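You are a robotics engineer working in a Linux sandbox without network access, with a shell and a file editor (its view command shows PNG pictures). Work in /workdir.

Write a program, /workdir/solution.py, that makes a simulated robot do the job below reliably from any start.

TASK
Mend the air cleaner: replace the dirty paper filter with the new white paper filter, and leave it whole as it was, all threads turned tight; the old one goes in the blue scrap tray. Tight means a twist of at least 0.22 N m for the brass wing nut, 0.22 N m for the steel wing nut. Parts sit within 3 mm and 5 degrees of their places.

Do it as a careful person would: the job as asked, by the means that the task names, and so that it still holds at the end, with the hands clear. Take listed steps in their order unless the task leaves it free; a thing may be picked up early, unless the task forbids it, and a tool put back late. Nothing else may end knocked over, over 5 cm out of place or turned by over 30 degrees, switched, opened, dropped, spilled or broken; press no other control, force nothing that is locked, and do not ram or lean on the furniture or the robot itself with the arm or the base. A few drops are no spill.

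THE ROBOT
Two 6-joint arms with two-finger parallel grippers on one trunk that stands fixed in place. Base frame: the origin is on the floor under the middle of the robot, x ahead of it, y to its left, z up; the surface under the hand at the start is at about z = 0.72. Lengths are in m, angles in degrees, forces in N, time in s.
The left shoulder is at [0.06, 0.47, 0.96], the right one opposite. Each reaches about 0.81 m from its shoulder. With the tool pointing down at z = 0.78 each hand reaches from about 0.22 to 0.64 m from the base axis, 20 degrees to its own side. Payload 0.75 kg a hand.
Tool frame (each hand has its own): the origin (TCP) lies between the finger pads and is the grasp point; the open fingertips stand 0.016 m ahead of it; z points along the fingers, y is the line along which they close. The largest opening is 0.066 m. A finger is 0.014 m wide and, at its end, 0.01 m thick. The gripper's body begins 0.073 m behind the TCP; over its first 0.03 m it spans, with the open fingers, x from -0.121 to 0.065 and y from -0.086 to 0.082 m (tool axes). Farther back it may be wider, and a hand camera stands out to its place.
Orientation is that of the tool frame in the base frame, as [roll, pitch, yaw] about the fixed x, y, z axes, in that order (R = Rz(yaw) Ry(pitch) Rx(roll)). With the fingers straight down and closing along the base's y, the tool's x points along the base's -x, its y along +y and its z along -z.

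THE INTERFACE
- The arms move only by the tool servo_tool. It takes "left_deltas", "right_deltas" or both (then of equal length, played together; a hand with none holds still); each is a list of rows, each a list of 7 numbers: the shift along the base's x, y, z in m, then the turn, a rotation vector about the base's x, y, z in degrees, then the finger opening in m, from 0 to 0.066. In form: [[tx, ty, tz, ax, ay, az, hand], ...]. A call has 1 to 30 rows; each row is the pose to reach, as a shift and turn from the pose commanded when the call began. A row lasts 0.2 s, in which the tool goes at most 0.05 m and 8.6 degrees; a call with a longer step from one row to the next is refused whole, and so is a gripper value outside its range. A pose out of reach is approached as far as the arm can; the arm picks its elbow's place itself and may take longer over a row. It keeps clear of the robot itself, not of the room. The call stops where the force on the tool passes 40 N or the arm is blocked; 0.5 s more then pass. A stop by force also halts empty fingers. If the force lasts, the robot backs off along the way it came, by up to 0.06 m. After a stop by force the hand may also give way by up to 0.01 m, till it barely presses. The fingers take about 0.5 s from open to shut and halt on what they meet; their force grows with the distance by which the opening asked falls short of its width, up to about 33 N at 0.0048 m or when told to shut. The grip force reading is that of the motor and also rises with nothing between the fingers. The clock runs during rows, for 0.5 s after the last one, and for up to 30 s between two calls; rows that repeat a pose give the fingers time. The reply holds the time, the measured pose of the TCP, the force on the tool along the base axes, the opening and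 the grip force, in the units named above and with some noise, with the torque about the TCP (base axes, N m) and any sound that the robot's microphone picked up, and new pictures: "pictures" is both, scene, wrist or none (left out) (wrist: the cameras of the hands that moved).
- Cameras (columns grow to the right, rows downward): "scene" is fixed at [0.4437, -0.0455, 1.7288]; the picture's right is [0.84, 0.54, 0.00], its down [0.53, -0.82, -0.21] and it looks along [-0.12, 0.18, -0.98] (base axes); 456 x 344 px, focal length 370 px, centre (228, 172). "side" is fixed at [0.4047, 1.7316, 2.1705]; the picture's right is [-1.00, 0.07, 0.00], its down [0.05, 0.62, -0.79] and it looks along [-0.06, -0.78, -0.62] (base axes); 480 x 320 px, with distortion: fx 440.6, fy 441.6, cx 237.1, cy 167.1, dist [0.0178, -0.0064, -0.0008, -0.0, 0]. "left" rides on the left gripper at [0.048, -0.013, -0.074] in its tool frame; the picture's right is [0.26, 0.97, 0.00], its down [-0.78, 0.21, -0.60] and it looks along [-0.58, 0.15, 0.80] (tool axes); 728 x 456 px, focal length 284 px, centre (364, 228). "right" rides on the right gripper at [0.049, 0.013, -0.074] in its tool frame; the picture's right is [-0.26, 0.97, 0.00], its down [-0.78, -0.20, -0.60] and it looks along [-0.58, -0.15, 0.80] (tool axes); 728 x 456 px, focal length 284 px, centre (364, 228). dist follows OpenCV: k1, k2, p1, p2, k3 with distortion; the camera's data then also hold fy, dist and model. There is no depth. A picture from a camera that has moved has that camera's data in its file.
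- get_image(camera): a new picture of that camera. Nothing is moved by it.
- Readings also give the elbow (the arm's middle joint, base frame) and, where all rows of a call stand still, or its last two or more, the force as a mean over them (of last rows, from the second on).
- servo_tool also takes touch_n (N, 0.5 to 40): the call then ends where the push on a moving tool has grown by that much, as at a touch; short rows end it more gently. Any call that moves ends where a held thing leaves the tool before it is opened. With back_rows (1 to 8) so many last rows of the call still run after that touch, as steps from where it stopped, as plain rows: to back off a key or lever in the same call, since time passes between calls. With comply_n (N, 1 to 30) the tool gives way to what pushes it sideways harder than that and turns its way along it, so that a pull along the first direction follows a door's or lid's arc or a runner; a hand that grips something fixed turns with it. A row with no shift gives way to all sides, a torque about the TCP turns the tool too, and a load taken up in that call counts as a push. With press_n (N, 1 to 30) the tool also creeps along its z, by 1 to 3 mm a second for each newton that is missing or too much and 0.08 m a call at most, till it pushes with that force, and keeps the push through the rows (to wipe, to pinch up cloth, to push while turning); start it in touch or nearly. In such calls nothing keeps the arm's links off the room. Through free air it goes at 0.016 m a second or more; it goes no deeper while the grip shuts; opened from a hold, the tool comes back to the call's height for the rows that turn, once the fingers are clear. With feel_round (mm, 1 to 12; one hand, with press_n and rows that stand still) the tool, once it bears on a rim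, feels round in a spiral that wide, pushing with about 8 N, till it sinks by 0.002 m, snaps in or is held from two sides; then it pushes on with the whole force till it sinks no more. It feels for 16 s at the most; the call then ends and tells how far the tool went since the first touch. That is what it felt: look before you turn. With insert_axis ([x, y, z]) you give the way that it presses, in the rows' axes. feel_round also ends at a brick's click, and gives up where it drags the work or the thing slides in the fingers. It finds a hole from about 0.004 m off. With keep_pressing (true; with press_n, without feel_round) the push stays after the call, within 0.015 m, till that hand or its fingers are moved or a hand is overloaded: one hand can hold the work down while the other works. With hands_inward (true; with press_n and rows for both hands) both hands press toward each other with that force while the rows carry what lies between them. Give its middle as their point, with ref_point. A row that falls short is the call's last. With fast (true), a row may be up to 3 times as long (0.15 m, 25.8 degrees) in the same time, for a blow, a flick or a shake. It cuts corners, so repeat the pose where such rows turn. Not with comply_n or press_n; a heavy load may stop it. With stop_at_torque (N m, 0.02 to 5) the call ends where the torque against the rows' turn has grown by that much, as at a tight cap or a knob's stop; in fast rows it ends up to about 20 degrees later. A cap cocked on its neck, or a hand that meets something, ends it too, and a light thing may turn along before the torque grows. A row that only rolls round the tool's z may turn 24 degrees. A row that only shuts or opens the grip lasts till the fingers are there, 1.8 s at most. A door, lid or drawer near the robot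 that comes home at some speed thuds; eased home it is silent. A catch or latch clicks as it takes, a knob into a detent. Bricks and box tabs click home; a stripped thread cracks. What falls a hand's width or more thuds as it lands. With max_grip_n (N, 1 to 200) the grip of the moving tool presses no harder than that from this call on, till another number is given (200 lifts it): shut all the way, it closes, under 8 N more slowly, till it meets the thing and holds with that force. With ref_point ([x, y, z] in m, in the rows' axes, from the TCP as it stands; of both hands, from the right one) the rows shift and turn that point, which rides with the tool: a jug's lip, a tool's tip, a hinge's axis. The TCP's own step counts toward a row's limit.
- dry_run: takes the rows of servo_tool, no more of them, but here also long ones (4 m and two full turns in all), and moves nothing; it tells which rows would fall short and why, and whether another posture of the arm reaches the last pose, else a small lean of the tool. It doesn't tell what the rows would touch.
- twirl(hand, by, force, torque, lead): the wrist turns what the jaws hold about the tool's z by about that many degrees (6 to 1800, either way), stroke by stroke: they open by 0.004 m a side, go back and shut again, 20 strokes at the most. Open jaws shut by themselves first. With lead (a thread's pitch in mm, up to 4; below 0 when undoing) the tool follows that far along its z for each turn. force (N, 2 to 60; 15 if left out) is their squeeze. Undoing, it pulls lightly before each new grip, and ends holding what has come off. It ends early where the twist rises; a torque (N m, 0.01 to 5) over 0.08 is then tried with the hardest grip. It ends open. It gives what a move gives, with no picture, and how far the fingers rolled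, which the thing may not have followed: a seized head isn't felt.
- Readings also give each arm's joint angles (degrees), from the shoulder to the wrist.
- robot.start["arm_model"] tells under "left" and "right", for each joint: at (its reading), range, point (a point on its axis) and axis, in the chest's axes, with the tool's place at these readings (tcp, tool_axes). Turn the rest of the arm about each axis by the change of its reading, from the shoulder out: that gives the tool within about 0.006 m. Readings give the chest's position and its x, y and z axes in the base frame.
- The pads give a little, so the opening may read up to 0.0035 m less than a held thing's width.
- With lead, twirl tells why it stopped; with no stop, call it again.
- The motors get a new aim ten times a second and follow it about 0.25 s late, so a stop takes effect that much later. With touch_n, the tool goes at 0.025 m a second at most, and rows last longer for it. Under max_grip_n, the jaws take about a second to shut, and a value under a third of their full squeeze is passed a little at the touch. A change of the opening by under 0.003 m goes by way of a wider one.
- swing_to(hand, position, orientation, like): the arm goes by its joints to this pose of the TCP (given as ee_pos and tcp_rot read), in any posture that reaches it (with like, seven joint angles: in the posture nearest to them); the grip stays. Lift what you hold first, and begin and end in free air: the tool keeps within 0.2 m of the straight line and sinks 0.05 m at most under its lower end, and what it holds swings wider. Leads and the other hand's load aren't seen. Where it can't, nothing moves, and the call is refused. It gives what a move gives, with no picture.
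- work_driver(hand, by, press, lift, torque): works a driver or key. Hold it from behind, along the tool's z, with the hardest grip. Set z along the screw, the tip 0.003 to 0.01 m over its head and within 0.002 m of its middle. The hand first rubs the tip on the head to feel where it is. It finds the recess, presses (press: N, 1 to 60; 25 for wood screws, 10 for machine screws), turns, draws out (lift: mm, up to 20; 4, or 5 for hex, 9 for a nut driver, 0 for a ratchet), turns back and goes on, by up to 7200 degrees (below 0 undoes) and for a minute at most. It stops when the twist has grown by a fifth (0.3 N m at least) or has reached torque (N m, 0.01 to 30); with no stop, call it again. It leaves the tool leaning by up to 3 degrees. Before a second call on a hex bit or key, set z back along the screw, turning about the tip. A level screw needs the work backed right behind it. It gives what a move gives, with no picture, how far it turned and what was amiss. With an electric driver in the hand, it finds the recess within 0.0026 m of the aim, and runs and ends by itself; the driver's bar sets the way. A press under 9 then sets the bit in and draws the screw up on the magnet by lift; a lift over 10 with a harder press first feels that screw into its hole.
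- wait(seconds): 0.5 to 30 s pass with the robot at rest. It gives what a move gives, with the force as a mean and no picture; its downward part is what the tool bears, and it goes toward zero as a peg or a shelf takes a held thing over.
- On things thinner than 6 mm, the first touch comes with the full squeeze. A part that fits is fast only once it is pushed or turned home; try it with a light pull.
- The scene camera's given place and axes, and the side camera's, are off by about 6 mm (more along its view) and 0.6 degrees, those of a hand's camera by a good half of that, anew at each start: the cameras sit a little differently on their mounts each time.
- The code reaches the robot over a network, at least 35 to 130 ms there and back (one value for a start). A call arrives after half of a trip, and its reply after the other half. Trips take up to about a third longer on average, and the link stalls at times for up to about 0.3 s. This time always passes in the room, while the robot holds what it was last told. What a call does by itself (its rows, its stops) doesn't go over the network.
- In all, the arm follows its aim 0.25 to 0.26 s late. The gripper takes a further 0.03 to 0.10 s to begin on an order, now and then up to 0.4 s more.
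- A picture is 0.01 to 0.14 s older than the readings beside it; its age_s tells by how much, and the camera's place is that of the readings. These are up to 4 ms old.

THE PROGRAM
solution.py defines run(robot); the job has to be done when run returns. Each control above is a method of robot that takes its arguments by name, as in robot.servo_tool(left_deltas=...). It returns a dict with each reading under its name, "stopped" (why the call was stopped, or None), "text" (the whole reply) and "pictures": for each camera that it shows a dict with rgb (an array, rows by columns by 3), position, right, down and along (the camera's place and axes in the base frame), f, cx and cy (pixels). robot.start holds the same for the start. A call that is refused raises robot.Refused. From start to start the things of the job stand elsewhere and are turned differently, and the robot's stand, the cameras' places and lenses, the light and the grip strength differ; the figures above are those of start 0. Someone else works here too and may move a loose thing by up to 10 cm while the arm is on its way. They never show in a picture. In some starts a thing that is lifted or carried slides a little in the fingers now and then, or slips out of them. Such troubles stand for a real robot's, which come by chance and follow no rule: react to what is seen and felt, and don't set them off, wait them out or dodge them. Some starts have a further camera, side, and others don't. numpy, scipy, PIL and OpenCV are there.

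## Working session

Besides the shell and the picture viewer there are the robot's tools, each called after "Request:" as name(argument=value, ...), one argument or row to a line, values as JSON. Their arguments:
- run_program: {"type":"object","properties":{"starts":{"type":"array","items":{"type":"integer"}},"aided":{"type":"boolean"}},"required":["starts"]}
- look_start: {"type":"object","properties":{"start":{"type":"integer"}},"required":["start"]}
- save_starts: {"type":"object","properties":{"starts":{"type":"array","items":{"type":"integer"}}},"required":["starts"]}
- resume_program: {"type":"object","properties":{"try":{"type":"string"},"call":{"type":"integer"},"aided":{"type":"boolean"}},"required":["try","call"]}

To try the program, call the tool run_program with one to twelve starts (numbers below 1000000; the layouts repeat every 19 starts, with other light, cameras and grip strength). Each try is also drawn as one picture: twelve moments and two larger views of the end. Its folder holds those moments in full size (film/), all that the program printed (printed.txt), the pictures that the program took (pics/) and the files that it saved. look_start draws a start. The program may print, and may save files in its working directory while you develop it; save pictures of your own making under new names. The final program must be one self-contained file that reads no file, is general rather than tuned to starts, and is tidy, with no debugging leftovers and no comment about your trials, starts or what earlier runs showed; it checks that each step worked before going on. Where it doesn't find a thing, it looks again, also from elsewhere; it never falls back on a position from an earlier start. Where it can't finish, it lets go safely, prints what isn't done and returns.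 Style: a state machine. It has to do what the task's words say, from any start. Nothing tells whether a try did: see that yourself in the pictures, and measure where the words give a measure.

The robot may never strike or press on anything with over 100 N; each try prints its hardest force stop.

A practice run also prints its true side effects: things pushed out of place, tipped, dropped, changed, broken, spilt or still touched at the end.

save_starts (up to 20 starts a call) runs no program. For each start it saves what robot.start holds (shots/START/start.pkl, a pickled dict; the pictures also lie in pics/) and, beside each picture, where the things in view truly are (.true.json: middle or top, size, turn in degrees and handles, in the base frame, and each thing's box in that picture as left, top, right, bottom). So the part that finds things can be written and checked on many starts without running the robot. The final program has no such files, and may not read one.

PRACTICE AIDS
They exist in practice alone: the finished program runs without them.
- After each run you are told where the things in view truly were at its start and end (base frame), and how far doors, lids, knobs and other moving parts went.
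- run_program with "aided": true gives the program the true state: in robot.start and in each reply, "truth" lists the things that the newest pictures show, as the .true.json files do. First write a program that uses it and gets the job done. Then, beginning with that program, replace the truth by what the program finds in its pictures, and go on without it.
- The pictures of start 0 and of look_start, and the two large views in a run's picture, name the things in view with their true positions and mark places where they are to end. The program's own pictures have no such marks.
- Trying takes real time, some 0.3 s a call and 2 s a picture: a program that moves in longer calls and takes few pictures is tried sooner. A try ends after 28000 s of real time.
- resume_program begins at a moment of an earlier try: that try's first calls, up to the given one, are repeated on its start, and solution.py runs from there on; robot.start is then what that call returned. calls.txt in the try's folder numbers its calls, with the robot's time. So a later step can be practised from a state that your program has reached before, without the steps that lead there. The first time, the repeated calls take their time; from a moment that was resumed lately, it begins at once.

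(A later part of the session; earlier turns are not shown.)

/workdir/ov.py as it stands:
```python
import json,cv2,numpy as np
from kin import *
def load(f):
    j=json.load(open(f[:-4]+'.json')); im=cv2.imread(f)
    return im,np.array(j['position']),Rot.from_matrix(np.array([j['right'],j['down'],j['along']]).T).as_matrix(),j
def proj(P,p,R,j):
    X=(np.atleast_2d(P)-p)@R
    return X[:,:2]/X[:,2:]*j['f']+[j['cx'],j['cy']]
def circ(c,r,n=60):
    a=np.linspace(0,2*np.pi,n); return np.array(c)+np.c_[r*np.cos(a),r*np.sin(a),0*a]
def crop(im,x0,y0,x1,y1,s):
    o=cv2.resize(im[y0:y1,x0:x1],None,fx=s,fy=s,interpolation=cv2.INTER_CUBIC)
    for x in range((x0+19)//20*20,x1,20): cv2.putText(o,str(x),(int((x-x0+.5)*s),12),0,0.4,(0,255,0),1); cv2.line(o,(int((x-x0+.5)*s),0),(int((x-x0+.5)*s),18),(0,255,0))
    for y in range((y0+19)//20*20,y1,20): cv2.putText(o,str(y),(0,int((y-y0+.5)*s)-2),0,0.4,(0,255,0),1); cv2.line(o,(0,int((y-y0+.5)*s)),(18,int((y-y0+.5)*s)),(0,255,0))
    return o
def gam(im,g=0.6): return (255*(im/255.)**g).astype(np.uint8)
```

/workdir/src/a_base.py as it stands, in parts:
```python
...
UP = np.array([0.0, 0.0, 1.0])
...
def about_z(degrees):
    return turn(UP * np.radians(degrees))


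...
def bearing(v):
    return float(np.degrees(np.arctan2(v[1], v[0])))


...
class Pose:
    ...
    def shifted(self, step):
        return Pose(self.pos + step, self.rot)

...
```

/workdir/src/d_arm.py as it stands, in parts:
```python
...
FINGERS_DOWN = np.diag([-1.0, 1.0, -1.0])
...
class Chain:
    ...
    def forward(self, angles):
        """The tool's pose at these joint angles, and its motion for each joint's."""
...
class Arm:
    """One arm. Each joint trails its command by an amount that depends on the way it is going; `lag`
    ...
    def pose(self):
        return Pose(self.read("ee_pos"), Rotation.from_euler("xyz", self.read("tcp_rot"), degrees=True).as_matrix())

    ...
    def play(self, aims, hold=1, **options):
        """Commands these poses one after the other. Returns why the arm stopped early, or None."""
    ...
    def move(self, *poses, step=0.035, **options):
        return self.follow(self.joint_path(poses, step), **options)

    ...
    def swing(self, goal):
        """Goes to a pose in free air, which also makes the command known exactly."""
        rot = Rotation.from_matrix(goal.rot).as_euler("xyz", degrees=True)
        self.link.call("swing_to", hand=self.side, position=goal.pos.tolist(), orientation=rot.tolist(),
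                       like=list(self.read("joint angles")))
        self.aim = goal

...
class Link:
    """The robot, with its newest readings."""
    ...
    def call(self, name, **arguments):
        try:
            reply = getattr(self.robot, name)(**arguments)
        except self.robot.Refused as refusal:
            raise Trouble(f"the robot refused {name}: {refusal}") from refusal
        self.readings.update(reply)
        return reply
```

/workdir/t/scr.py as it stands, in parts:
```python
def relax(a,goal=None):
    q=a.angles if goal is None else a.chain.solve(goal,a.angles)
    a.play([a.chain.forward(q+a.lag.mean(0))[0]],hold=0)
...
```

```bash
cd /workdir; cat src/d_arm.py src/e_eye.py devh.py mk.sh last.sh
```

```text
# ---------------------------------------------------------------- arms

JOINTS = [0, 1, 3, 4, 5, 6]
WIDE = 0.066
FINGERS_DOWN = np.diag([-1.0, 1.0, -1.0])


class Trouble(Exception):
    """A step did not do what it should."""


class Chain:
    """An arm's six joints, from the description in the start's readings."""

    def __init__(self, start, side):
        model = start["arm_model"][side]
        chest = Pose(start["chest position"], Rotation.from_matrix(np.transpose(start["chest axes"])).as_matrix())
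        self.rest = np.radians(model["at"])[JOINTS]
        self.limits = np.radians(model["range"])[JOINTS].T
        self.points = chest.at(model["point"])[JOINTS]
        self.axes = unit(np.array(model["axis"])[JOINTS] @ chest.rot.T)
        self.tool = chest @ Pose(model["tcp"], Rotation.from_matrix(np.transpose(model["tool_axes"])).as_matrix())
        self.shoulder = self.points[1]

    def forward(self, angles):
        """The tool's pose at these joint angles, and its motion for each joint's."""
        moved, axes, points = Pose(), [], []
        for axis, point, angle in zip(self.axes, self.points, angles - self.rest):
            axes.append(moved.rot @ axis)
            points.append(moved.at(point))
            moved = moved @ Pose().turned(turn(axis * angle), point)
        tool = moved @ self.tool
        return tool, np.vstack([np.cross(axes, tool.pos - points).T, np.transpose(axes)])

    def solve(self, goal, angles):
        """The joint angles near the given ones that reach a pose, or None."""
        for _ in range(40):
            tool, motion = self.forward(angles)
            error = np.r_[goal.pos - tool.pos, turn_vector(goal.rot @ tool.rot.T)]
            if np.linalg.norm(error) < 2e-6:
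                return angles
            step = np.linalg.solve(motion.T @ motion + 1e-6 * np.eye(6), motion.T @ error)
            angles = angles + step * min(1.0, 0.3 / np.abs(step).max())
        return None


class Arm:
    """One arm. Each joint trails its command by an amount that depends on the way it is going; `lag`
    holds that amount for both ways, is added to the commands, and is learnt from the readings."""

    def __init__(self, link, side):
        self.link, self.side = link, side
        self.chain = Chain(link.robot.start, side)
        self.lag = np.radians([[-0.12, -0.9, -1.2, -0.18, 0.0, -0.15], [0.12, 1.0, -0.4, 0.18, 0.4, 0.15]])
        self.way = np.ones(6, int)
        self.aim = self.pose
        self.opening = WIDE

    def read(self, name):
        return self.link.readings[f"{self.side}_{name}"]

    @property
    def pose(self):
        return Pose(self.read("ee_pos"), Rotation.from_euler("xyz", self.read("tcp_rot"), degrees=True).as_matrix())

    @property
    def angles(self):
        rough = np.radians(self.read("joint angles"))[JOINTS]
        exact = self.chain.solve(self.pose, rough)
        return rough if exact is None else exact

    @property
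    def aim_angles(self):
        angles = self.angles
        exact = self.chain.solve(self.aim, angles)
        return angles + self.lag.mean(0) if exact is None else exact

    def send(self, rows, **options):
        rows = [[float(value) for value in row] for row in rows]
        return self.link.call("servo_tool", **{f"{self.side}_deltas": rows, "pictures": "none", **options})

    def play(self, aims, hold=1, **options):
        """Commands these poses one after the other. Returns why the arm stopped early, or None."""
        steps, last = [], self.aim
        for aim in aims:
            size = max(np.linalg.norm(aim.pos - last.pos) / 0.047,
                       np.degrees(np.linalg.norm(turn_vector(aim.rot @ last.rot.T))) / 8.2)
            count = max(1, int(np.ceil(size)))
            steps += [between(last, aim, (i + 1) / count) for i in range(count)]
            last = aim
        steps += [last] * hold
        while steps:
            batch, steps = steps[:20 if len(steps) > 21 else 21], steps[20 if len(steps) > 21 else 21:]
            first = self.aim
            reply = self.send([[*(aim.pos - first.pos), *np.degrees(turn_vector(aim.rot @ first.rot.T)), self.opening]
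                               for aim in batch], **options)
            self.aim = batch[-1]
            if reply["stopped"]:
                reset = "now the measured one" in reply["stopped"]
                self.aim = self.pose if reset else nearest_on_path([first] + batch, self.pose)
                return reply["stopped"]
        return None

    def follow(self, joint_path, learn=True, **options):
        """Takes the joints along a list of angles."""
        before, command = self.angles, self.aim_angles
        last, aims, asked = before, [], np.zeros(6, bool)
        for angles in joint_path:
            going = np.abs(angles - last) > np.radians(0.02)
            self.way = np.where(going, angles > last, self.way).astype(int)
            last = np.where(going, angles, last)
            command = np.where(going, angles + self.lag[self.way, range(6)], command)
            asked |= going
            aims.append(self.chain.forward(command)[0])
        stopped = self.play(aims, **options)
        if learn and not stopped:
            change = asked * (command - self.angles - self.lag[self.way, range(6)])
            self.lag[self.way, range(6)] += change
            if np.abs(last - before)[:3].max() > np.radians(4):
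                self.lag[1 - self.way, range(6)] += change
            self.lag[1 - self.way, range(6)] = np.where(
                self.way, np.minimum(*self.lag), np.maximum(*self.lag))
        return stopped

    def joint_path(self, poses, step):
        """Joint angles along straight lines through the poses, the last joint going round the way it can."""
        path, last, angles = [], self.pose, self.angles
        for pose in poses:
            size = max(np.linalg.norm(pose.pos - last.pos) / step,
                       np.degrees(np.linalg.norm(turn_vector(pose.rot @ last.rot.T))) / min(7.5, step * 400))
            shares = np.linspace(0, 1, max(1, int(np.ceil(size))) + 1)[1:]
            piece = []
            for share in shares:
                angles = self.chain.solve(between(last, pose, share), angles)
                if angles is None:
                    raise Trouble(f"the {self.side} arm cannot reach {np.round(pose.pos, 3)}")
                piece.append(angles)
            piece = np.array(piece)
            piece[:, 5] += shares * (wrap(angles[5], 2 * np.pi) - angles[5])
            path += list(piece)
            last, angles = pose, piece[-1]
        return path

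    def move(self, *poses, step=0.035, **options):
        return self.follow(self.joint_path(poses, step), **options)

    def settle(self, goal, tolerance=0.0005, rounds=6):
        """Trims the tool onto a pose close by, as far as can be with the light joints at the wrist."""
        weight = np.r_[np.full(3, 1 / 0.0003), np.full(3, 1 / np.radians(0.5))]
        for _ in range(rounds):
            tool, angles = self.pose, self.angles
            error = np.r_[goal.pos - tool.pos, turn_vector(goal.rot @ tool.rot.T)]
            if np.linalg.norm(error[:3] * [1, 1, 0.6]) < tolerance and np.linalg.norm(error[3:]) < np.radians(1.0):
                return True
            motion = self.chain.forward(angles)[1] * weight[:, None]
            best = None
            for joints in ([3, 4, 5], [2, 3, 4, 5], [0, 3, 4, 5], [0, 2, 3, 4, 5], [1, 3, 4, 5], range(6)):
                step = np.zeros(6)
                step[list(joints)] = np.linalg.lstsq(motion[:, joints], error * weight, rcond=None)[0]
                cost = np.sum((error * weight - motion @ step) ** 2) + (step != 0) @ [1, 3, 1.5, 0, 0, 0]
                if best is None or cost < best[0]:
                    best = cost, step
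            if self.follow([angles + best[1]]):
                return False
        return False

    def swing(self, goal):
        """Goes to a pose in free air, which also makes the command known exactly."""
        rot = Rotation.from_matrix(goal.rot).as_euler("xyz", degrees=True)
        self.link.call("swing_to", hand=self.side, position=goal.pos.tolist(), orientation=rot.tolist(),
                       like=list(self.read("joint angles")))
        self.aim = goal

    def grip(self, opening, force=None, rows=2):
        self.opening = opening
        self.send([[0, 0, 0, 0, 0, 0, opening]] * rows, **({} if force is None else {"max_grip_n": force}))
        return self.read("width")

    def roll(self, degrees, pace=23.0, hold=1, **options):
        """Turns the last joint alone. Returns why it stopped early, or None."""
        count = int(np.ceil(abs(degrees) / pace))
        shares = np.minimum(np.arange(1, count + 1 + hold) / count, 1)
        axis = self.aim.axis
        stopped = self.send([[0, 0, 0, *(axis * degrees * share), self.opening] for share in shares],
                            **options)["stopped"]
        if stopped:
            degrees = np.degrees(turn_vector(self.pose.rot @ self.aim.rot.T) @ axis)
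        self.aim = self.aim.turned(turn(axis * np.radians(degrees)), self.aim.pos)
        return stopped


def between(a, b, share):
    return Pose(a.pos + (b.pos - a.pos) * share, turn(turn_vector(b.rot @ a.rot.T) * share) @ a.rot)


def nearest_on_path(path, tool):
    poses = [between(a, b, share) for a, b in zip(path, path[1:]) for share in np.linspace(0, 1, 21)]
    return min(poses, key=lambda pose: np.linalg.norm(pose.pos - tool.pos))


class Link:
    """The robot, with its newest readings."""

    def __init__(self, robot):
        self.robot = robot
        self.readings = dict(robot.start)

    def call(self, name, **arguments):
        try:
            reply = getattr(self.robot, name)(**arguments)
        except self.robot.Refused as refusal:
            raise Trouble(f"the robot refused {name}: {refusal}") from refusal
        self.readings.update(reply)
        return reply


class HandCamera:
    """A hand's camera. Its true place on the hand is measured from where the fingers show."""

    def __init__(self, arm):
        self.arm = arm
        view = View(arm.link.robot.start["pictures"][arm.side])
        self.given = self.mount = arm.pose.inverse() @ view.camera
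        fingers = find_fingers(view, arm.pose, arm.read("width"))
        if fingers is not None:
            self.mount = fingers.inverse() @ view.camera

    def look(self):
        side = self.arm.side
        view = View(self.arm.link.call("get_image", camera=side)["pictures"][side])
        view.tool = view.camera @ self.given.inverse()
        view.camera = view.tool @ self.mount
        view.blind = finger_mask(view, view.tool, self.arm.read("width"))
        return view


# ======== development harness
import pickle, time, os
np.set_printoptions(precision=4,suppress=True,linewidth=200)
LOG=[]
_call=Link.call
def _logged(self,name,**k):
    o=_call(self,name,**k); LOG.append((name,k,{a:b for a,b in o.items() if a!='pictures'})); return o
Link.call=_logged
def extra(o): return ' | '.join(l for l in o['text'].split('\n') if not l.startswith(('left_','right_','time_s','chest','left joints','right joints')))
def show(a,tag=''):
    print(BASE[0]+len(LOG),tag,a.read('ee_pos'),a.read('tcp_rot'),'F',a.read('contact_force'),'M',a.read('moment'),'w',a.read('width'),a.read('gripper_force'),'j7',a.read('joint angles')[6],extra(a.link.readings))
def perr(P,G): return np.round((P.pos-G.pos)*1000,1),np.round(np.degrees(turn_vector(P.rot@G.rot.T)),1)
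def savelog(): pickle.dump(LOG,open('log.pkl','wb'))
Link.__getstate__=lambda s:{'readings':{k:v for k,v in s.readings.items() if k!='pictures'}}
BASE=[0]
_G=globals()
class _P(pickle.Pickler):
    def persistent_id(s,o):
        if callable(o) and hasattr(o,'__name__') and _G.get(o.__name__) is o and getattr(o,'__module__','')==_G['__name__']: return o.__name__
class _U(pickle.Unpickler):
    def persistent_load(s,n): return _G[n]
def ckpt(name,obj):
    n=BASE[0]+len(LOG)
    with open(f'ck_{name}.pkl','wb') as f: _P(f).dump((n,obj))
    print('CHECKPOINT',name,n)
def restore(robot,run,name):
    import glob
    n,obj=_U(open(glob.glob(f'/workdir/runs/{run}*/ck_{name}.pkl')[0],'rb')).load(); BASE[0]=n
    L=obj['L'] if isinstance(obj,dict) else obj.link
    L.robot=robot; return obj
def truth(L,name):
    for t in L.readings.get('truth',[]):
        if name in t['name']: return t
def ptruth(L,*names):
    for n in names:
        t=truth(L,n)
        if t: print('     truth',t['name'],t.get('centre'),'yaw',t.get('yaw'),'tilt',t.get('tilt'),t.get('size'),t.get('foot_top_z'))
def cleaner0(eye):
    g=dict(zp=0.012,rf=0.045,zf=0.07,rc=0.0374,rs=0.038,zc=0.1524,rk=0.0195)
    o=Outline(eye)
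    c=np.array([[1,1],[-1,1],[-1,-1],[1,-1]])*[0.08,0.06]
    for a,b in zip(c,np.roll(c,-1,0)):
        out=unit(np.array([b[1]-a[1],a[0]-b[0]])); z=0 if (eye[:2]-a)@out>0 else g['zp']
        o.line('plate' if z else 'plate0',[*a,z],[*b,z],20)
    o.ring('flange',g['rf'],g['zf'],60)
    o.ring('top',g['rc'],g['zc'],70)
    o.flanks('side',g['rs'],0.085,0.14,10)
    o.ring('knob',g['rk'],0.168,40)
    o.ring('knobfoot',g['rk'],g['zc'],40,1)
    o.hide_behind(g['rf'],g['zf']-0.006,g['zf']); o.hide_behind(g['rc'],g['zf'],g['zc']); o.hide_behind(g['rk'],g['zc'],0.168)
    return o
def locate0(v,prior,shape=cleaner0):
    piv=np.array([0,0,0.16])
    S,sc=best_shifts(v,shape,prior,sight_shifts(v,prior.at(piv),0.02,0.02),['top','knob'])
    P,_=fit(v,shape,prior.shifted(S[0]),piv,0.01,0.01,parts=['top','knob'],reaches=(4,3))
    P=best_turn(v,shape,P,piv,7,['plate','plate0','flange','side'])
    return fit(v,shape,P,piv,0.01,4)
#!/bin/bash
# usage: mk.sh tail.py
cd /workdir; cat src/*.py devh.py "$@" > solution.py; python3 -m py_compile solution.py && echo built
#!/bin/bash
cd /workdir; d=$(ls -d runs/* | tail -1); echo $d; cut -c1-${1:-200} $d/printed.txt
```

```bash
cd /workdir; cat t/scr.py t/t4.py t/t8.py vdev.py cal_c.py show.py topv.py mont.py; ./last.sh
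```

```text
def relax(a,goal=None):
    q=a.angles if goal is None else a.chain.solve(goal,a.angles)
    a.play([a.chain.forward(q+a.lag.mean(0))[0]],hold=0)
def stroke(a,deg,shift=np.zeros(3),force=20,back=180,opening=0.046,**k):
    """open, go back, shut, turn; deg>0 loosens (j7 up)"""
    ax=-a.aim.axis; rows=[[0,0,0,0,0,0,opening]]; b=-np.sign(deg)*back
    n=int(np.ceil(abs(b)/23))
    rows+=[[0,0,0,*(ax*b*(i+1)/n),opening] for i in range(n)]
    rows+=[[*shift,*(ax*b),opening]]+[[*shift,*(ax*b),0.0]]
    n=int(np.ceil(abs(deg)/23))
    rows+=[[*shift,*(ax*(b+deg*(i+1)/n)),0.0] for i in range(n)]
    o=a.send(rows,max_grip_n=force,**k); a.opening=0.0
    a.aim=a.aim.turned(turn(ax*np.radians(b+deg)),a.aim.pos).shifted(shift)
    return o
def pull(a,d=0.004):
    p=a.pose; keep=a.aim
    a.move(p.shifted(UP*d),learn=False); rise=(a.pose.pos-p.pos)[2]
    return rise,keep
def fstroke(a,deg,shift=np.zeros(3),force=200,back=180,opening=0.046,nb=3,nf=4,hold=2,**k):
    ax=-a.aim.axis; rows=[[0,0,0,0,0,0,opening]]; b=-np.sign(deg)*back
    rows+=[[0,0,0,*(ax*b*(i+1)/nb),opening] for i in range(nb)]
    rows+=[[*shift,*(ax*b),opening]]*hold+[[*shift,*(ax*b),0.0]]
    rows+=[[*shift,*(ax*(b+deg*(i+1)/nf)),0.0] for i in range(nf)]
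    o=a.send(rows,max_grip_n=force,fast=True,**k); a.opening=0.0
    a.aim=a.aim.turned(turn(ax*np.radians(b+deg)),a.aim.pos).shifted(shift)
    return o
def run(robot):
    D=restore(robot,'016','s15'); L,a,cam,S=D['L'],D['a'],D['cam'],D['S']; t0=time.time()
    P=a.pose; a.move(P.shifted(S.axis*0.012),step=0.006); show(a,'lift'); cam.look(); ptruth(L,'steel')
    a.move(P.shifted(S.axis*0.03)); 
    def at(z,yaw=90): return S@Pose([0,0,z],about_z(yaw)@FINGERS_DOWN)
    R=at(0,90).rot
    spot=Pose([0.53,0.30,0.7388],R)
    a.move(Pose(a.pose.pos,R),spot.shifted(UP*0.2),spot.shifted(UP*0.02)); show(a,'above'); cam.look(); ptruth(L,'steel')
    a.move(spot.shifted(-UP*0.006),step=0.006,learn=False); show(a,'down'); relax(a); show(a,'relaxed')
    a.grip(0.046); a.move(spot.shifted(UP*0.012),step=0.01); cam.look(); ptruth(L,'steel')
    a.opening=0.066; a.move(spot.shifted(UP*0.05)); cam.look()
    a.move(spot.shifted(UP*0.2),at(0.21)); v=cam.look()
    S,sup=locate0(v,S); print(S.pos,sup)
    a.move(at(0.172).shifted([-0.0016,0,0]),step=0.01); show(a,'knob'); a.grip(0,200); show(a,'grip'); cam.look(); ptruth(L,'cover')
    ckpt('knob',D)
    P=a.pose; a.move(P.shifted(S.axis*0.13),step=0.015); show(a,'lift'); cam.look(); ptruth(L,'cover','brass','dirty')
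    spot=Pose([0.45,0.48,0.72+0.106],R)
    a.move(Pose([0.45,0.48,1.0],R),spot.shifted(UP*0.02)); cam.look(); ptruth(L,'cover')
    a.move(spot.shifted(-UP*0.006),step=0.006,learn=False); show(a,'down'); relax(a)
    a.grip(0.066); a.move(spot.shifted(UP*0.04)); cam.look(); ptruth(L,'cover')
    a.move(spot.shifted(UP*0.14),at(0.22)); cam.look(); ptruth(L,'cover','brass','dirty','base')
    D['S']=S; ckpt('open',D)
    a.move(at(0.18)); cam.look()
    a.move(at(0.18,0)); cam.look()
    az=bearing(S.pos-a.chain.shoulder)
    for lean,z,back in ((25,0.16,0.03),(45,0.14,0.05),(55,0.11,0.05)):
        Rl=about_z(az)@turn([0,-np.radians(lean),0])@FINGERS_DOWN
        a.move(Pose(S.at([0,0,z])-Rl[:,2]*back,Rl)); cam.look()
    print('real',time.time()-t0,'sim',L.readings['time_s']); savelog()
def hp(a,point,lean,twist,outside=True):
    point=np.array(point,float)
    return Pose(point,about_z(bearing(point-a.chain.shoulder)+twist)@turn([0,-np.radians(lean),0])@about_z(180*outside)@FINGERS_DOWN)
def run(robot):
    D=restore(robot,'019','sleeve'); L,a,cam,S=D['L'],D['a'],D['cam'],D['S']; t0=time.time(); V=[]
    def look(tag):
        v=cam.look(); V.append((tag,len(LOG)+BASE[0],a.read('width'),L.readings.get('truth'))); print('look',tag,a.read('joint angles'))
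    def at(z,yaw=90): return (S@Pose([0,0,z],about_z(yaw)@FINGERS_DOWN)).shifted([0.0,0,0])
    def view(p,lean,twist,outside,back,tag):
        P=hp(a,p,lean,twist,outside); a.move(P.shifted(-P.axis*back),hold=2); look(tag)
    a.move(at(0.21),step=0.02)
    c=S.at([0,0,0.19])
    view(c,20,-20,True,0.02,'stack')
    view(c,35,-20,True,0.02,'stack')
    G=hp(a,S.at([0,0,0.102]),20,-20); G=G.shifted(-G.axis*0.008)
    a.move(G.shifted(UP*0.09)); a.move(G.shifted(UP*0.03),step=0.015); look('stack')
    a.move(G,step=0.01); show(a); look('stack'); a.grip(0,10); look('held sleeve'); ptruth(L,'foam','dirty')
    P=a.pose.shifted([-0.002,0,0]); a.move(P); a.move(P.shifted(S.axis*0.03),step=0.008); look('held sleeve'); ptruth(L,'foam','dirty')
    a.move(P.shifted(S.axis*0.125),step=0.015); look('held sleeve'); ptruth(L,'foam','dirty')
    ckpt('sleeveup',D); pickle.dump(V,open('V.pkl','wb'))
    if truth(L,'dirty')['centre'][2]>0.82: return
    spot=hp(a,[0.35,0.55,0.72+0.032+0.0075],20,-20)
    a.move(spot.shifted(UP*0.19),spot.shifted(UP*0.02)); a.move(spot.shifted(-UP*0.005),step=0.006,learn=False); show(a,'down'); relax(a)
    a.grip(0.066); a.move(spot.shifted(UP*0.04),step=0.01); look('sleeve'); ptruth(L,'foam')
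    a.move(spot.shifted(UP*0.15))
    view([0.35,0.55,0.87],0,-100,False,0,'sleeve')
    view([0.455,0.476,0.86],20,-20,True,0.0,'cover'); view([0.455,0.476,0.84],20,-20,True,0.0,'cover')
    view([0.455,0.476,0.86],0,60,False,0.0,'cover'); view([0.455,0.476,0.86],30,0,False,0.04,'cover')
    a.move(hp(a,[0.5,0.33,0.88],0,0,False))
    for p,n in (([0.544,0.382],'brass'),([0.534,0.298],'steel')):
        for z,lean,tw in ((0.765,0,0),(0.75,0,40),(0.765,0,-50),(0.765,20,0)):
            view([*p,z],lean,tw,False,0,n)
        a.move(a.pose.shifted(UP*0.05))
    a.move(a.pose.shifted(UP*0.08))
    view([0.396,0.347,0.83],0,0,False,0.0,'new'); view([0.396,0.347,0.83],25,0,False,0.0,'new'); view([0.396,0.347,0.86],0,80,False,0.0,'new')
    view([0.396,0.347,0.86],20,-20,True,0.0,'new'); view([0.396,0.347,0.81],20,-20,True,0.0,'new')
    a.move(a.pose.shifted(UP*0.14))
    view(c,20,-20,True,0.02,'old'); view(c,0,0,False,0.02,'old'); view(S.at([0,0,0.15]),40,0,False,0.06,'old')
    view(c,20,-20,True,0.02,'old')
    ckpt('old',D); pickle.dump(V,open('V.pkl','wb'))
    G=hp(a,S.at([0,0,0.104]),20,-20); G=G.shifted(-G.axis*0.008)
    a.move(G.shifted(UP*0.09)); a.move(G,step=0.015); show(a); a.grip(0,12); show(a); look('held old')
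    P=a.pose; a.move(P.shifted(S.axis*0.05),step=0.01); look('held old'); a.move(P.shifted(S.axis*0.125),step=0.01); look('held old'); ptruth(L,'dirty','base')
    spot=hp(a,[0.40,-0.05,0.724+0.038+0.0075],20,-20)
    a.move(hp(a,[0.39,0.02,0.95],20,-20),spot.shifted(UP*0.07),spot.shifted(UP*0.02)); a.move(spot.shifted(-UP*0.005),step=0.006,learn=False); show(a,'down'); relax(a)
    a.grip(0.066); a.move(spot.shifted(UP*0.07),step=0.02); look('old in tray'); ptruth(L,'dirty','tray')
    a.move(hp(a,[0.39,0.0,0.95],20,-20))
    view(c,20,-20,True,0.02,'bare'); view(c,0,0,False,0.02,'bare'); view(c,0,70,False,-0.01,'bare'); view(S.at([0,0,0.13]),40,0,False,0.07,'bare')
    ckpt('bare',D); pickle.dump(V,open('V.pkl','wb'))
    print('real',time.time()-t0,'sim',L.readings['time_s']); savelog()
import json,glob,pickle,re,os
from mont import *
from ov import gam
exec(open('/workdir/src/a_base.py').read()); exec(open('/workdir/src/b_view.py').read())
np.set_printoptions(precision=4,suppress=True,linewidth=170)
def loadpic(f):
    j=json.load(open(f[:-4]+'.json')); j['rgb']=cv2.imread(f)[:,:,::-1].copy(); return j
def startof(run): return int(re.search(r'start(\d+)',run).group(1))
def nominal_mount(h):
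    Ms=[]
    for i in range(19):
        s=pickle.load(open(f'/workdir/shots/{i}/start.pkl','rb'))
        T=Pose(s[h+'_ee_pos'],Rotation.from_euler('xyz',s[h+'_tcp_rot'],degrees=True).as_matrix())
        Ms.append(T.inverse()@View(s['pictures'][h]).camera)
    return Pose(np.mean([m.pos for m in Ms],0),Rotation.from_matrix([m.rot for m in Ms]).mean().as_matrix()),Ms
def draw(view,items,box=None,sc=2,g=0.7):
    im=gam(view.rgb[:,:,::-1],g).copy()
    im[view.blind>0]=(im[view.blind>0]*0.75+np.array([50,0,0])).astype(np.uint8)
    x0,y0,x1,y1=box or (0,0,im.shape[1],im.shape[0])
    im=cv2.resize(im[y0:y1,x0:x1],None,fx=sc,fy=sc,interpolation=cv2.INTER_CUBIC)
    for (shape,pose),col in zip(items,[(0,0,255),(0,255,0),(255,0,255),(255,255,0)]*3):
        P,_,_=trace(view,shape,pose)
        for u in view.project(P):
            if np.abs(u).max()<5000: cv2.circle(im,(int((u[0]-x0+.5)*sc*16-8),int((u[1]-y0+.5)*sc*16-8)),16,col,-1,cv2.LINE_AA,4)
    return im
def bundle(obs,shapef,g0,names,pivot,sd_t,sd_r,rounds=(3,2,2),gsd=0.01):
    """obs: list of dict(view,pose,prior,key,args). Poses with the same key are shared."""
    from scipy.optimize import least_squares
    from scipy.sparse import lil_matrix
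    g=dict(g0)
    for reach in rounds:
        C=[]
        for o in obs:
            v=o['view']; eye=o['pose'].inverse().at(v.camera.pos); ol=shapef(g,*o['args'])(eye)
            px,nr=picture_normals(v,o['pose'].at(ol.points),ol.along@o['pose'].rot.T)
            k=np.where(ol.shown&v.clear(px))[0]
            off,cl=nearest_edges(v,px[k],nr[k],reach)
            C.append((k,px[k]+off[:,None]*nr[k],nr[k],np.sqrt(cl),eye,ol.parts[k]))
        keys=sorted(set(o['key'] for o in obs)); ng=len(names)
        def unpack(x):
            gg=dict(g); 
            for i,n in enumerate(names): gg[n]=g[n]+x[i]
            ps=[]
            for o in obs:
                d=x[ng+6*keys.index(o['key']):][:6]; P=o['pose']
                ps.append(P.turned(turn(d[3:]),P.at(pivot)).shifted(d[:3]))
            return gg,ps
        def res(x):
            gg,ps=unpack(x); r=[]
            for o,P,(k,t,nr,w,eye,_) in zip(obs,ps,C):
                ol=shapef(gg,*o['args'])(eye)
                r.append(((o['view'].project(P.at(ol.points[k]))-t)*nr).sum(1)*w)
                r.append(0.3*np.r_[(P.at(pivot)-o['prior'].at(pivot))/sd_t,np.degrees(turn_vector(P.rot@o['prior'].rot.T))/sd_r])
            return np.concatenate(r+[x[:ng]/gsd*0.1])
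        n=sum(len(c[0])+6 for c in C)+ng; S=lil_matrix((n,ng+6*len(keys))); S[:,:ng]=1; a=0
        for o,c in zip(obs,C):
            b=ng+6*keys.index(o['key']); S[a:a+len(c[0])+6,b:b+6]=1; a+=len(c[0])+6
        from scipy.optimize._numdiff import approx_derivative,group_columns
        S=S.tocsr(); grp=group_columns(S)
        jac=lambda x:approx_derivative(res,x,abs_step=1e-6,method='2-point',sparsity=(S,grp)).toarray()
        x=np.zeros(S.shape[1])
        for it in range(5):
            r=res(x); J=jac(x); w=1/(1+(r/(0.3*reach))**2)
            x-=np.linalg.solve((J.T*w)@J+1e-6*np.eye(len(x)),(J.T*w)@r)
        g,ps=unpack(x); r=res(x)
        for o,P in zip(obs,ps): o['pose']=P
        a=0; st={}
        for c in C:
            for p,e,w in zip(c[5],r[a:],c[3]): 
                if w>0.4: st.setdefault(p,[]).append(e/w)
            a+=len(c[0])+6
        print({n:round(float(g[n]),5) for n in names}); print({p:(len(e),round(float(np.median(e)),2),round(float(np.median(np.abs(e))),2)) for p,e in st.items()})
    return g
_S={}
def start_dict(i):
    if i not in _S: _S[i]=pickle.load(open(f'/workdir/shots/{i}/start.pkl','rb'))
    return _S[i]
def tool_of(s,h): return Pose(s[h+'_ee_pos'],Rotation.from_euler('xyz',s[h+'_tcp_rot'],degrees=True).as_matrix())
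def mount_of(s,h): return tool_of(s,h).inverse()@View(s['pictures'][h]).camera
exec(open('/workdir/src/c_fingers.py').read())
_M={}
def true_mount(i,h):
    if (i,h) not in _M:
        s=start_dict(i); v=View(s['pictures'][h]); T=tool_of(s,h)
        F=find_fingers(v,T,s[h+'_width']); _M[i,h]=(mount_of(s,h),F.inverse()@v.camera)
    return _M[i,h]
def hand_view(f,w=0.066):
    h='left' if f.endswith('left.png') else 'right'
    given,true=true_mount(startof(f),h); v=View(loadpic(f))
    v.tool=v.camera@given.inverse(); v.camera=v.tool@true; v.blind=finger_mask(v,v.tool,w); v.name=f
    return v
def true_thing(i,name):
    for f in glob.glob(f'/workdir/shots/{i}/pics/*.true.json'):
        for t in json.load(open(f))['things']:
            if t['name']==name: return t
def true_site(i):
    t=true_thing(i,'air cleaner base'); return Pose([*t['centre'][:2],0.72],about_z(t['yaw']))
from vdev import *
def cleaner(g):
    def shape(eye):
        o=Outline(eye)
        c=np.array([[1,1],[-1,1],[-1,-1],[1,-1]])*[0.08,0.06]
        for a,b in zip(c,np.roll(c,-1,0)):
            out=unit(np.array([b[1]-a[1],a[0]-b[0]])); z=0 if (eye[:2]-a)@out>0 else g['zp']
            o.line('plate' if z else 'plate0',[*a,z],[*b,z],20)
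        o.ring('flange',g['rf'],g['zf'],60)
        o.ring('top',g['rc'],g['zc'],70)
        o.flanks('side',g['rs'],0.085,0.14,10)
        o.ring('knob',g['rk'],0.168,40)
        o.ring('knobfoot',g['rk'],g['zc'],40,1)
        o.hide_behind(g['rf'],g['zf']-0.006,g['zf']); o.hide_behind(g['rc'],g['zf'],g['zc']); o.hide_behind(g['rk'],g['zc'],0.168)
        return o
    return shape
g=dict(zp=0.008,rf=0.044,zf=0.068,rc=0.037,rs=0.037,zc=0.152,rk=0.019)
def locate(v,shape,prior):
    piv=np.array([0,0,0.16])
    S,sc=best_shifts(v,shape,prior,sight_shifts(v,prior.at(piv),0.02,0.02),['top','knob'])
    P,_=fit(v,shape,prior.shifted(S[0]),piv,0.01,0.01,parts=['top','knob'],reaches=(4,3))
    P=best_turn(v,shape,P,piv,7,['plate','plate0','flange','side'])
    return fit(v,shape,P,piv,0.01,4)
if __name__=='__main__':
  obs=[]
  for run in sorted(glob.glob('runs/007*')):
    i=startof(run); h='left' if i in(4,9) else 'right'
    for f in sorted(glob.glob(f'{run}/pics/*_{h}.png'))[1:11]:
        v=hand_view(f); P,sup=locate(v,cleaner(g),true_site(i))
        obs.append(dict(view=v,pose=P,prior=true_site(i),key=f,args=(),sup=sup))
  print([round(o['sup'].get('all',0),2) for o in obs])
  g=bundle(obs,cleaner,g,list(g),np.array([0,0,0.16]),0.01,4,rounds=(5,4,3,2,2))
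  for o in obs:
    v=o['view']; P,sup=locate(v,cleaner(g),o['prior']); o['pose']=P
    true_tool=o['prior']@P.inverse()@v.tool
    print(v.name[9:],round(sup['all'],2),v.tool.pos,'err',np.round((true_tool.pos-v.tool.pos)*1000,1),np.round(np.degrees(turn_vector(true_tool.rot@v.tool.rot.T)),1))
  cv2.imwrite('tmp/a.png',mont([draw(o['view'],[(cleaner(g),o['pose'])],(200,0,540,330),1.3) for o in obs[:10:2]+obs[21:30:3]],4))
import sys,glob
from mont import *
from ov import gam
run=sys.argv[1]; pat=sys.argv[2]; cols=int(sys.argv[3]); 
box=list(map(int,sys.argv[4].split(','))) if len(sys.argv)>4 else [0,0,728,456]
sc=float(sys.argv[5]) if len(sys.argv)>5 else 1
sl=sys.argv[6] if len(sys.argv)>6 else '1:'
d=glob.glob(f'runs/{run}*')[0]
fs=sorted(glob.glob(f'{d}/pics/*{pat}.png'))
fs=eval(f'fs[{sl}]') if ':' in sl else [fs[int(i)] for i in sl.split(',')]
ims=[cv2.resize(gam(cv2.imread(f),0.75)[box[1]:box[3],box[0]:box[2]],None,fx=sc,fy=sc,interpolation=cv2.INTER_CUBIC if sc>1 else cv2.INTER_AREA) for f in fs]
cv2.imwrite('tmp/a.png',mont(ims,cols,[f.split('/')[-1][:-4] for f in fs]))
from vdev import *
import sys
def top(v,z=0.72,x0=0.1,x1=0.8,y0=-0.45,y1=0.6,res=0.0027):
    xs=np.arange(x1,x0,-res); ys=np.arange(y1,y0,-res)
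    P=np.dstack([*np.meshgrid(xs,ys,indexing='ij'),np.full((len(xs),len(ys)),z)])
    im=cv2.remap(v.rgb[:,:,::-1],v.project(P).astype(np.float32),None,cv2.INTER_LINEAR)
    f=lambda x,y:(int((y1-y)/res),int((x1-x)/res))
    for x in np.arange(0.2,0.8,0.1):
        for y in np.arange(-0.4,0.6,0.1): cv2.circle(im,f(x,y),1,(0,0,255),-1)
    for sy in (0.47,-0.47): cv2.circle(im,f(0.06,sy),int(0.57/res),(0,255,0),1)
    cv2.line(im,f(0.1,0),f(0.8,0),(255,0,0),1)
    return im
if __name__=='__main__':
    cv2.imwrite('tmp/a.png',mont([top(View(start_dict(i)['pictures']['scene'])) for i in range(19)],4,list(range(19))))
import cv2, numpy as np, sys
def mont(ims, cols, labels=None):
    h=max(i.shape[0] for i in ims); w=max(i.shape[1] for i in ims)
    rows=(len(ims)+cols-1)//cols
    M=np.zeros((rows*h,cols*w,3),np.uint8)
    for k,im in enumerate(ims):
        r,c=divmod(k,cols)
        M[r*h:r*h+im.shape[0],c*w:c*w+im.shape[1]]=im
        if labels: cv2.putText(M,str(labels[k]),(c*w+4,r*h+16),cv2.FONT_HERSHEY_SIMPLEX,0.55,(0,255,255),2)
    return M
def plot(series, size=(520,170), title='', line=True):
    """series: list of (x,y,color)"""
    W,H=size; im=np.full((H,W,3),255,np.uint8)
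    xs=np.concatenate([np.asarray(s[0],float) for s in series]); ys=np.concatenate([np.asarray(s[1],float) for s in series])
    x0,x1,y0,y1=xs.min(),xs.max()+1e-9,ys.min(),ys.max()+1e-9
    f=lambda x,y:(int(45+(x-x0)/(x1-x0)*(W-55)),int(H-18-(y-y0)/(y1-y0)*(H-30)))
    if y0<0<y1: cv2.line(im,f(x0,0),f(x1,0),(200,200,200))
    if x0<0<x1: cv2.line(im,f(0,y0),f(0,y1),(200,200,200))
    for x,y,c in series:
        P=[f(a,b) for a,b in zip(x,y)]
        for i,p in enumerate(P):
            cv2.circle(im,p,2,c,-1)
            if line and i: cv2.line(im,P[i-1],p,c,1)
    t=lambda s,p:cv2.putText(im,s,p,cv2.FONT_HERSHEY_SIMPLEX,0.38,(0,0,0),1)
    t('%.3g'%y1,(1,14));t('%.3g'%y0,(1,H-18));t('%.3g'%x0,(40,H-4));t('%.3g'%x1,(W-45,H-4));t(title,(W//2-30,H-4))
    cv2.rectangle(im,(0,0),(W-1,H-1),(0,0,0))
    return im
runs/021_start9
look stack [39.0, 13.7, 0.0, 101.0, 10.4, 48.1, 150.7]
look stack [35.7, 8.3, 0.0, 113.5, 31.3, 29.7, 129.6]
look stack [39.0, 20.5, 0.0, 105.7, 12.8, 37.0, 147.4]
124  [0.4054, 0.1552, 0.8275] [179.8, -19.5, -62.6] F [-2.4, 2.1, 4.7] M [0.2, 0.24, -0.09] w 0.0662 0.1 j7 145.1 
look stack [39.0, 24.1, 0.0, 106.2, 14.7, 32.7, 145.1]
look held sleeve [39.1, 24.1, 0.0, 106.4, 14.9, 32.1, 145.1]
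     truth yellow foam sleeve [0.41, 0.151, 0.812] yaw 52.0 tilt 0 [0.058, 0.058, 0.044] [0.79, 0.834]
     truth dirty paper filter [0.408, 0.15, 0.816] yaw 51.0 tilt 0 [0.058, 0.058, 0.06] [0.786, 0.846]
look held sleeve [39.5, 21.2, 0.0, 104.2, 13.1, 37.0, 147.5]
     truth yellow foam sleeve [0.41, 0.146, 0.842] yaw 51.0 tilt 4 [0.058, 0.058, 0.044] [0.817, 0.866]
     truth dirty paper filter [0.409, 0.147, 0.836] yaw 51.0 tilt 4 [0.058, 0.058, 0.06] [0.804, 0.869]
look held sleeve [39.5, 12.3, 0.0, 97.3, 10.1, 52.0, 151.8]
     truth yellow foam sleeve [0.407, 0.146, 0.937] yaw 50.0 tilt 5 [0.058, 0.058, 0.044] [0.912, 0.962]
     truth dirty paper filter [0.405, 0.148, 0.932] yaw 50.0 tilt 5 [0.058, 0.058, 0.06] [0.898, 0.965]
CHECKPOINT sleeveup 132
```

View /workdir/start0/pics/000_scene.png

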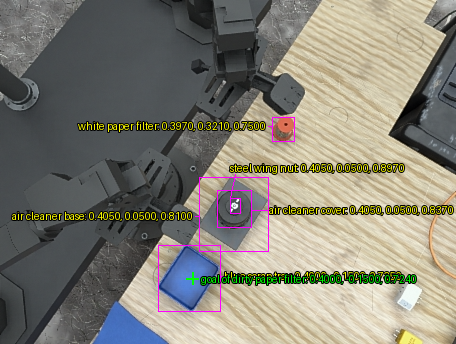

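```bash
cd /workdir; ls runs/021_start9/pics | grep png | tail -12; python3 show.py 021 left 3 130,0,650,400 1.0 -8:
```

```text
156_left.png
160_left.png
162_left.png
165_left.png
167_left.png
169_left.png
172_left.png
175_left.png
```

View /workdir/tmp/a.png

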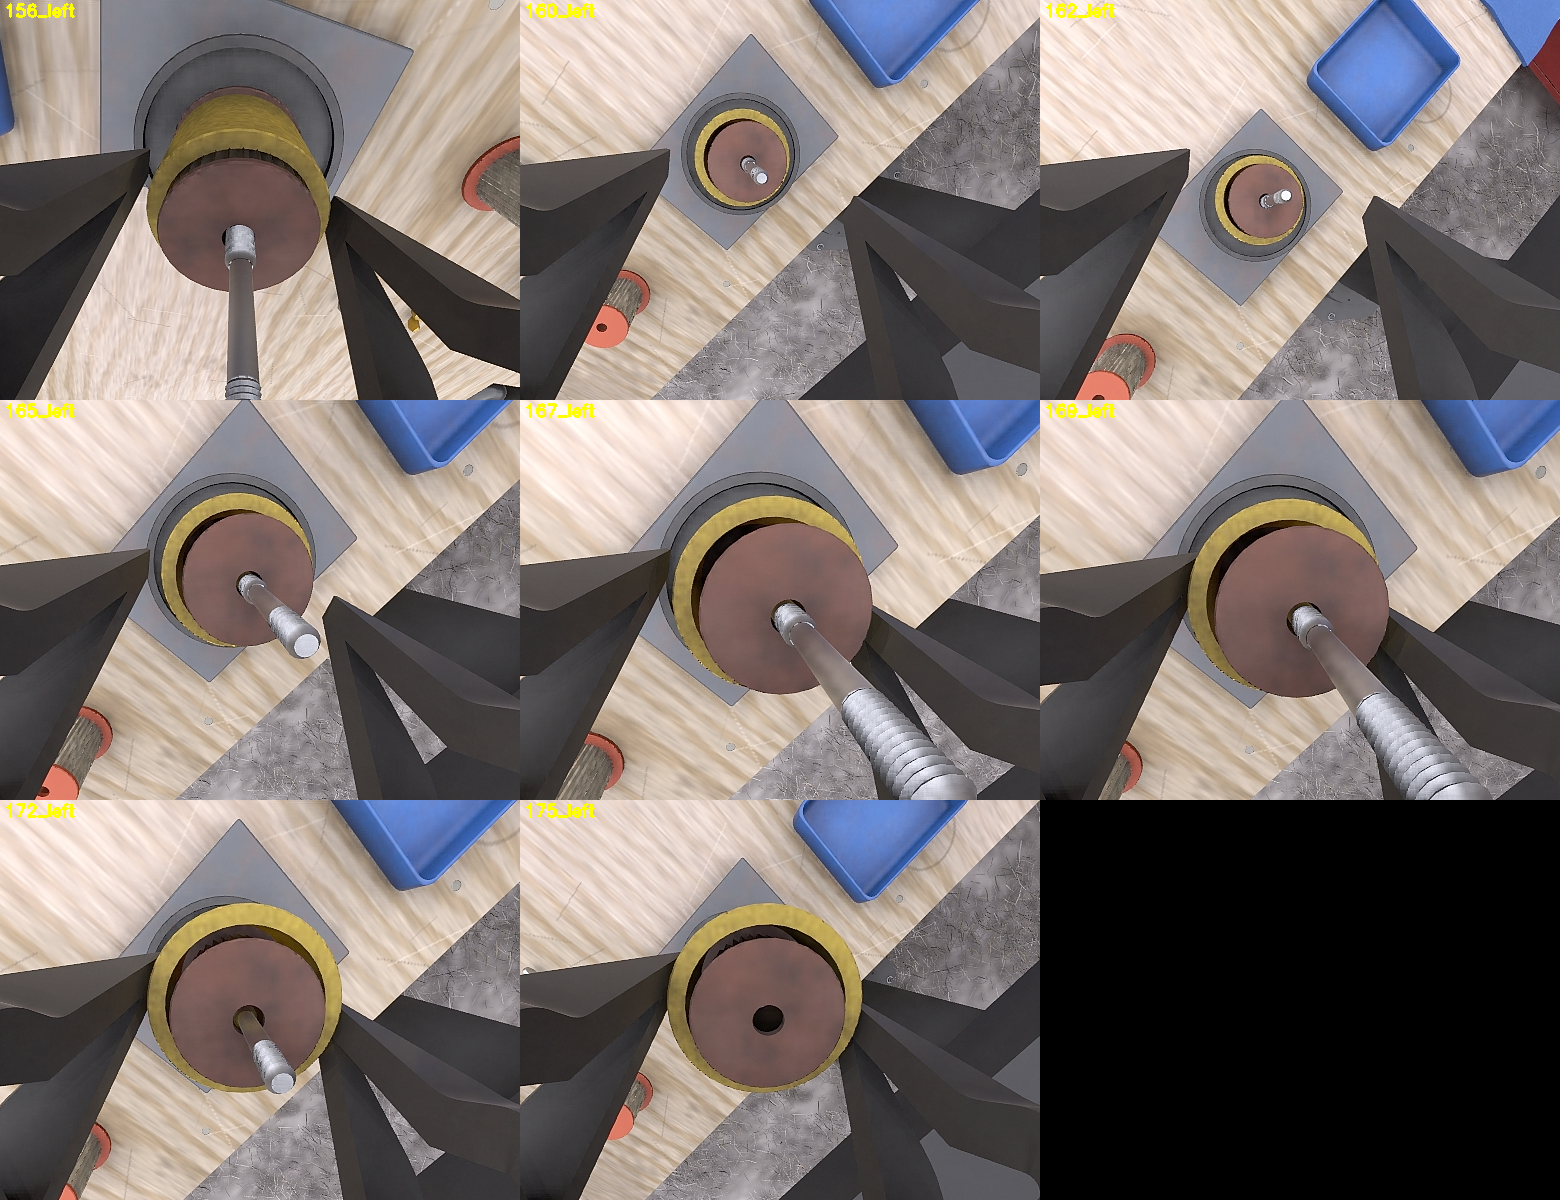

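```bash
cd /workdir; cat > t/t9.py <<'EOF'
def run(robot):
    t0=time.time(); print('begin',t0)
    L=Link(robot); a=Arm(L,'left')
    G=Pose([0.40,0.15,0.93],about_z(bearing(np.array([0.40,0.15,0.93])-a.chain.shoulder))@FINGERS_DOWN)
    a.swing(G.shifted(UP*0.08)); a.move(G); relax(a)
    rng=np.random.default_rng(0)
    for back,rows in ((1.5,1),(1.5,3),(3.0,2),(1.0,1)):
        print('back',back,'rows',rows)
        base=a.aim_angles
        for i in range(7):
            c=base.copy(); d=np.radians(rng.uniform(-0.6,0.6,2)); c[[3,4]]+=d
            b=np.zeros(6); b[[3,4]]=np.radians(back)
            a.play([a.chain.forward(c-b)[0]]*2+[a.chain.forward(c-b*(1-(k+1)/rows))[0] for k in range(rows)],hold=1)
            print('  lag',np.round(np.degrees(c-a.angles),3),round(L.readings['time_s'],2))
    print('wait'); c=a.aim_angles
    for i in range(2):
        L.call('wait',seconds=1.0); print('  lag',np.round(np.degrees(c-a.angles),3))
    print('shoulder only'); relax(a); q0=a.angles; c=a.aim_angles; p0=a.pose.pos
    for d in (1.5,2.0,2.5,3.0,3.5,0,-1.5,-3,0,3):
        cc=c.copy(); cc[1]+=np.radians(d); a.play([a.chain.forward(cc)[0]],hold=1)
        print('  ',d,np.round(np.degrees(a.angles-q0),3),np.round((a.pose.pos-p0)*1000,1))
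    print('end',time.time(),time.time()-t0,L.readings['time_s'])
EOF
./mk.sh t/scr.py t/t9.py
```

```text
built
```

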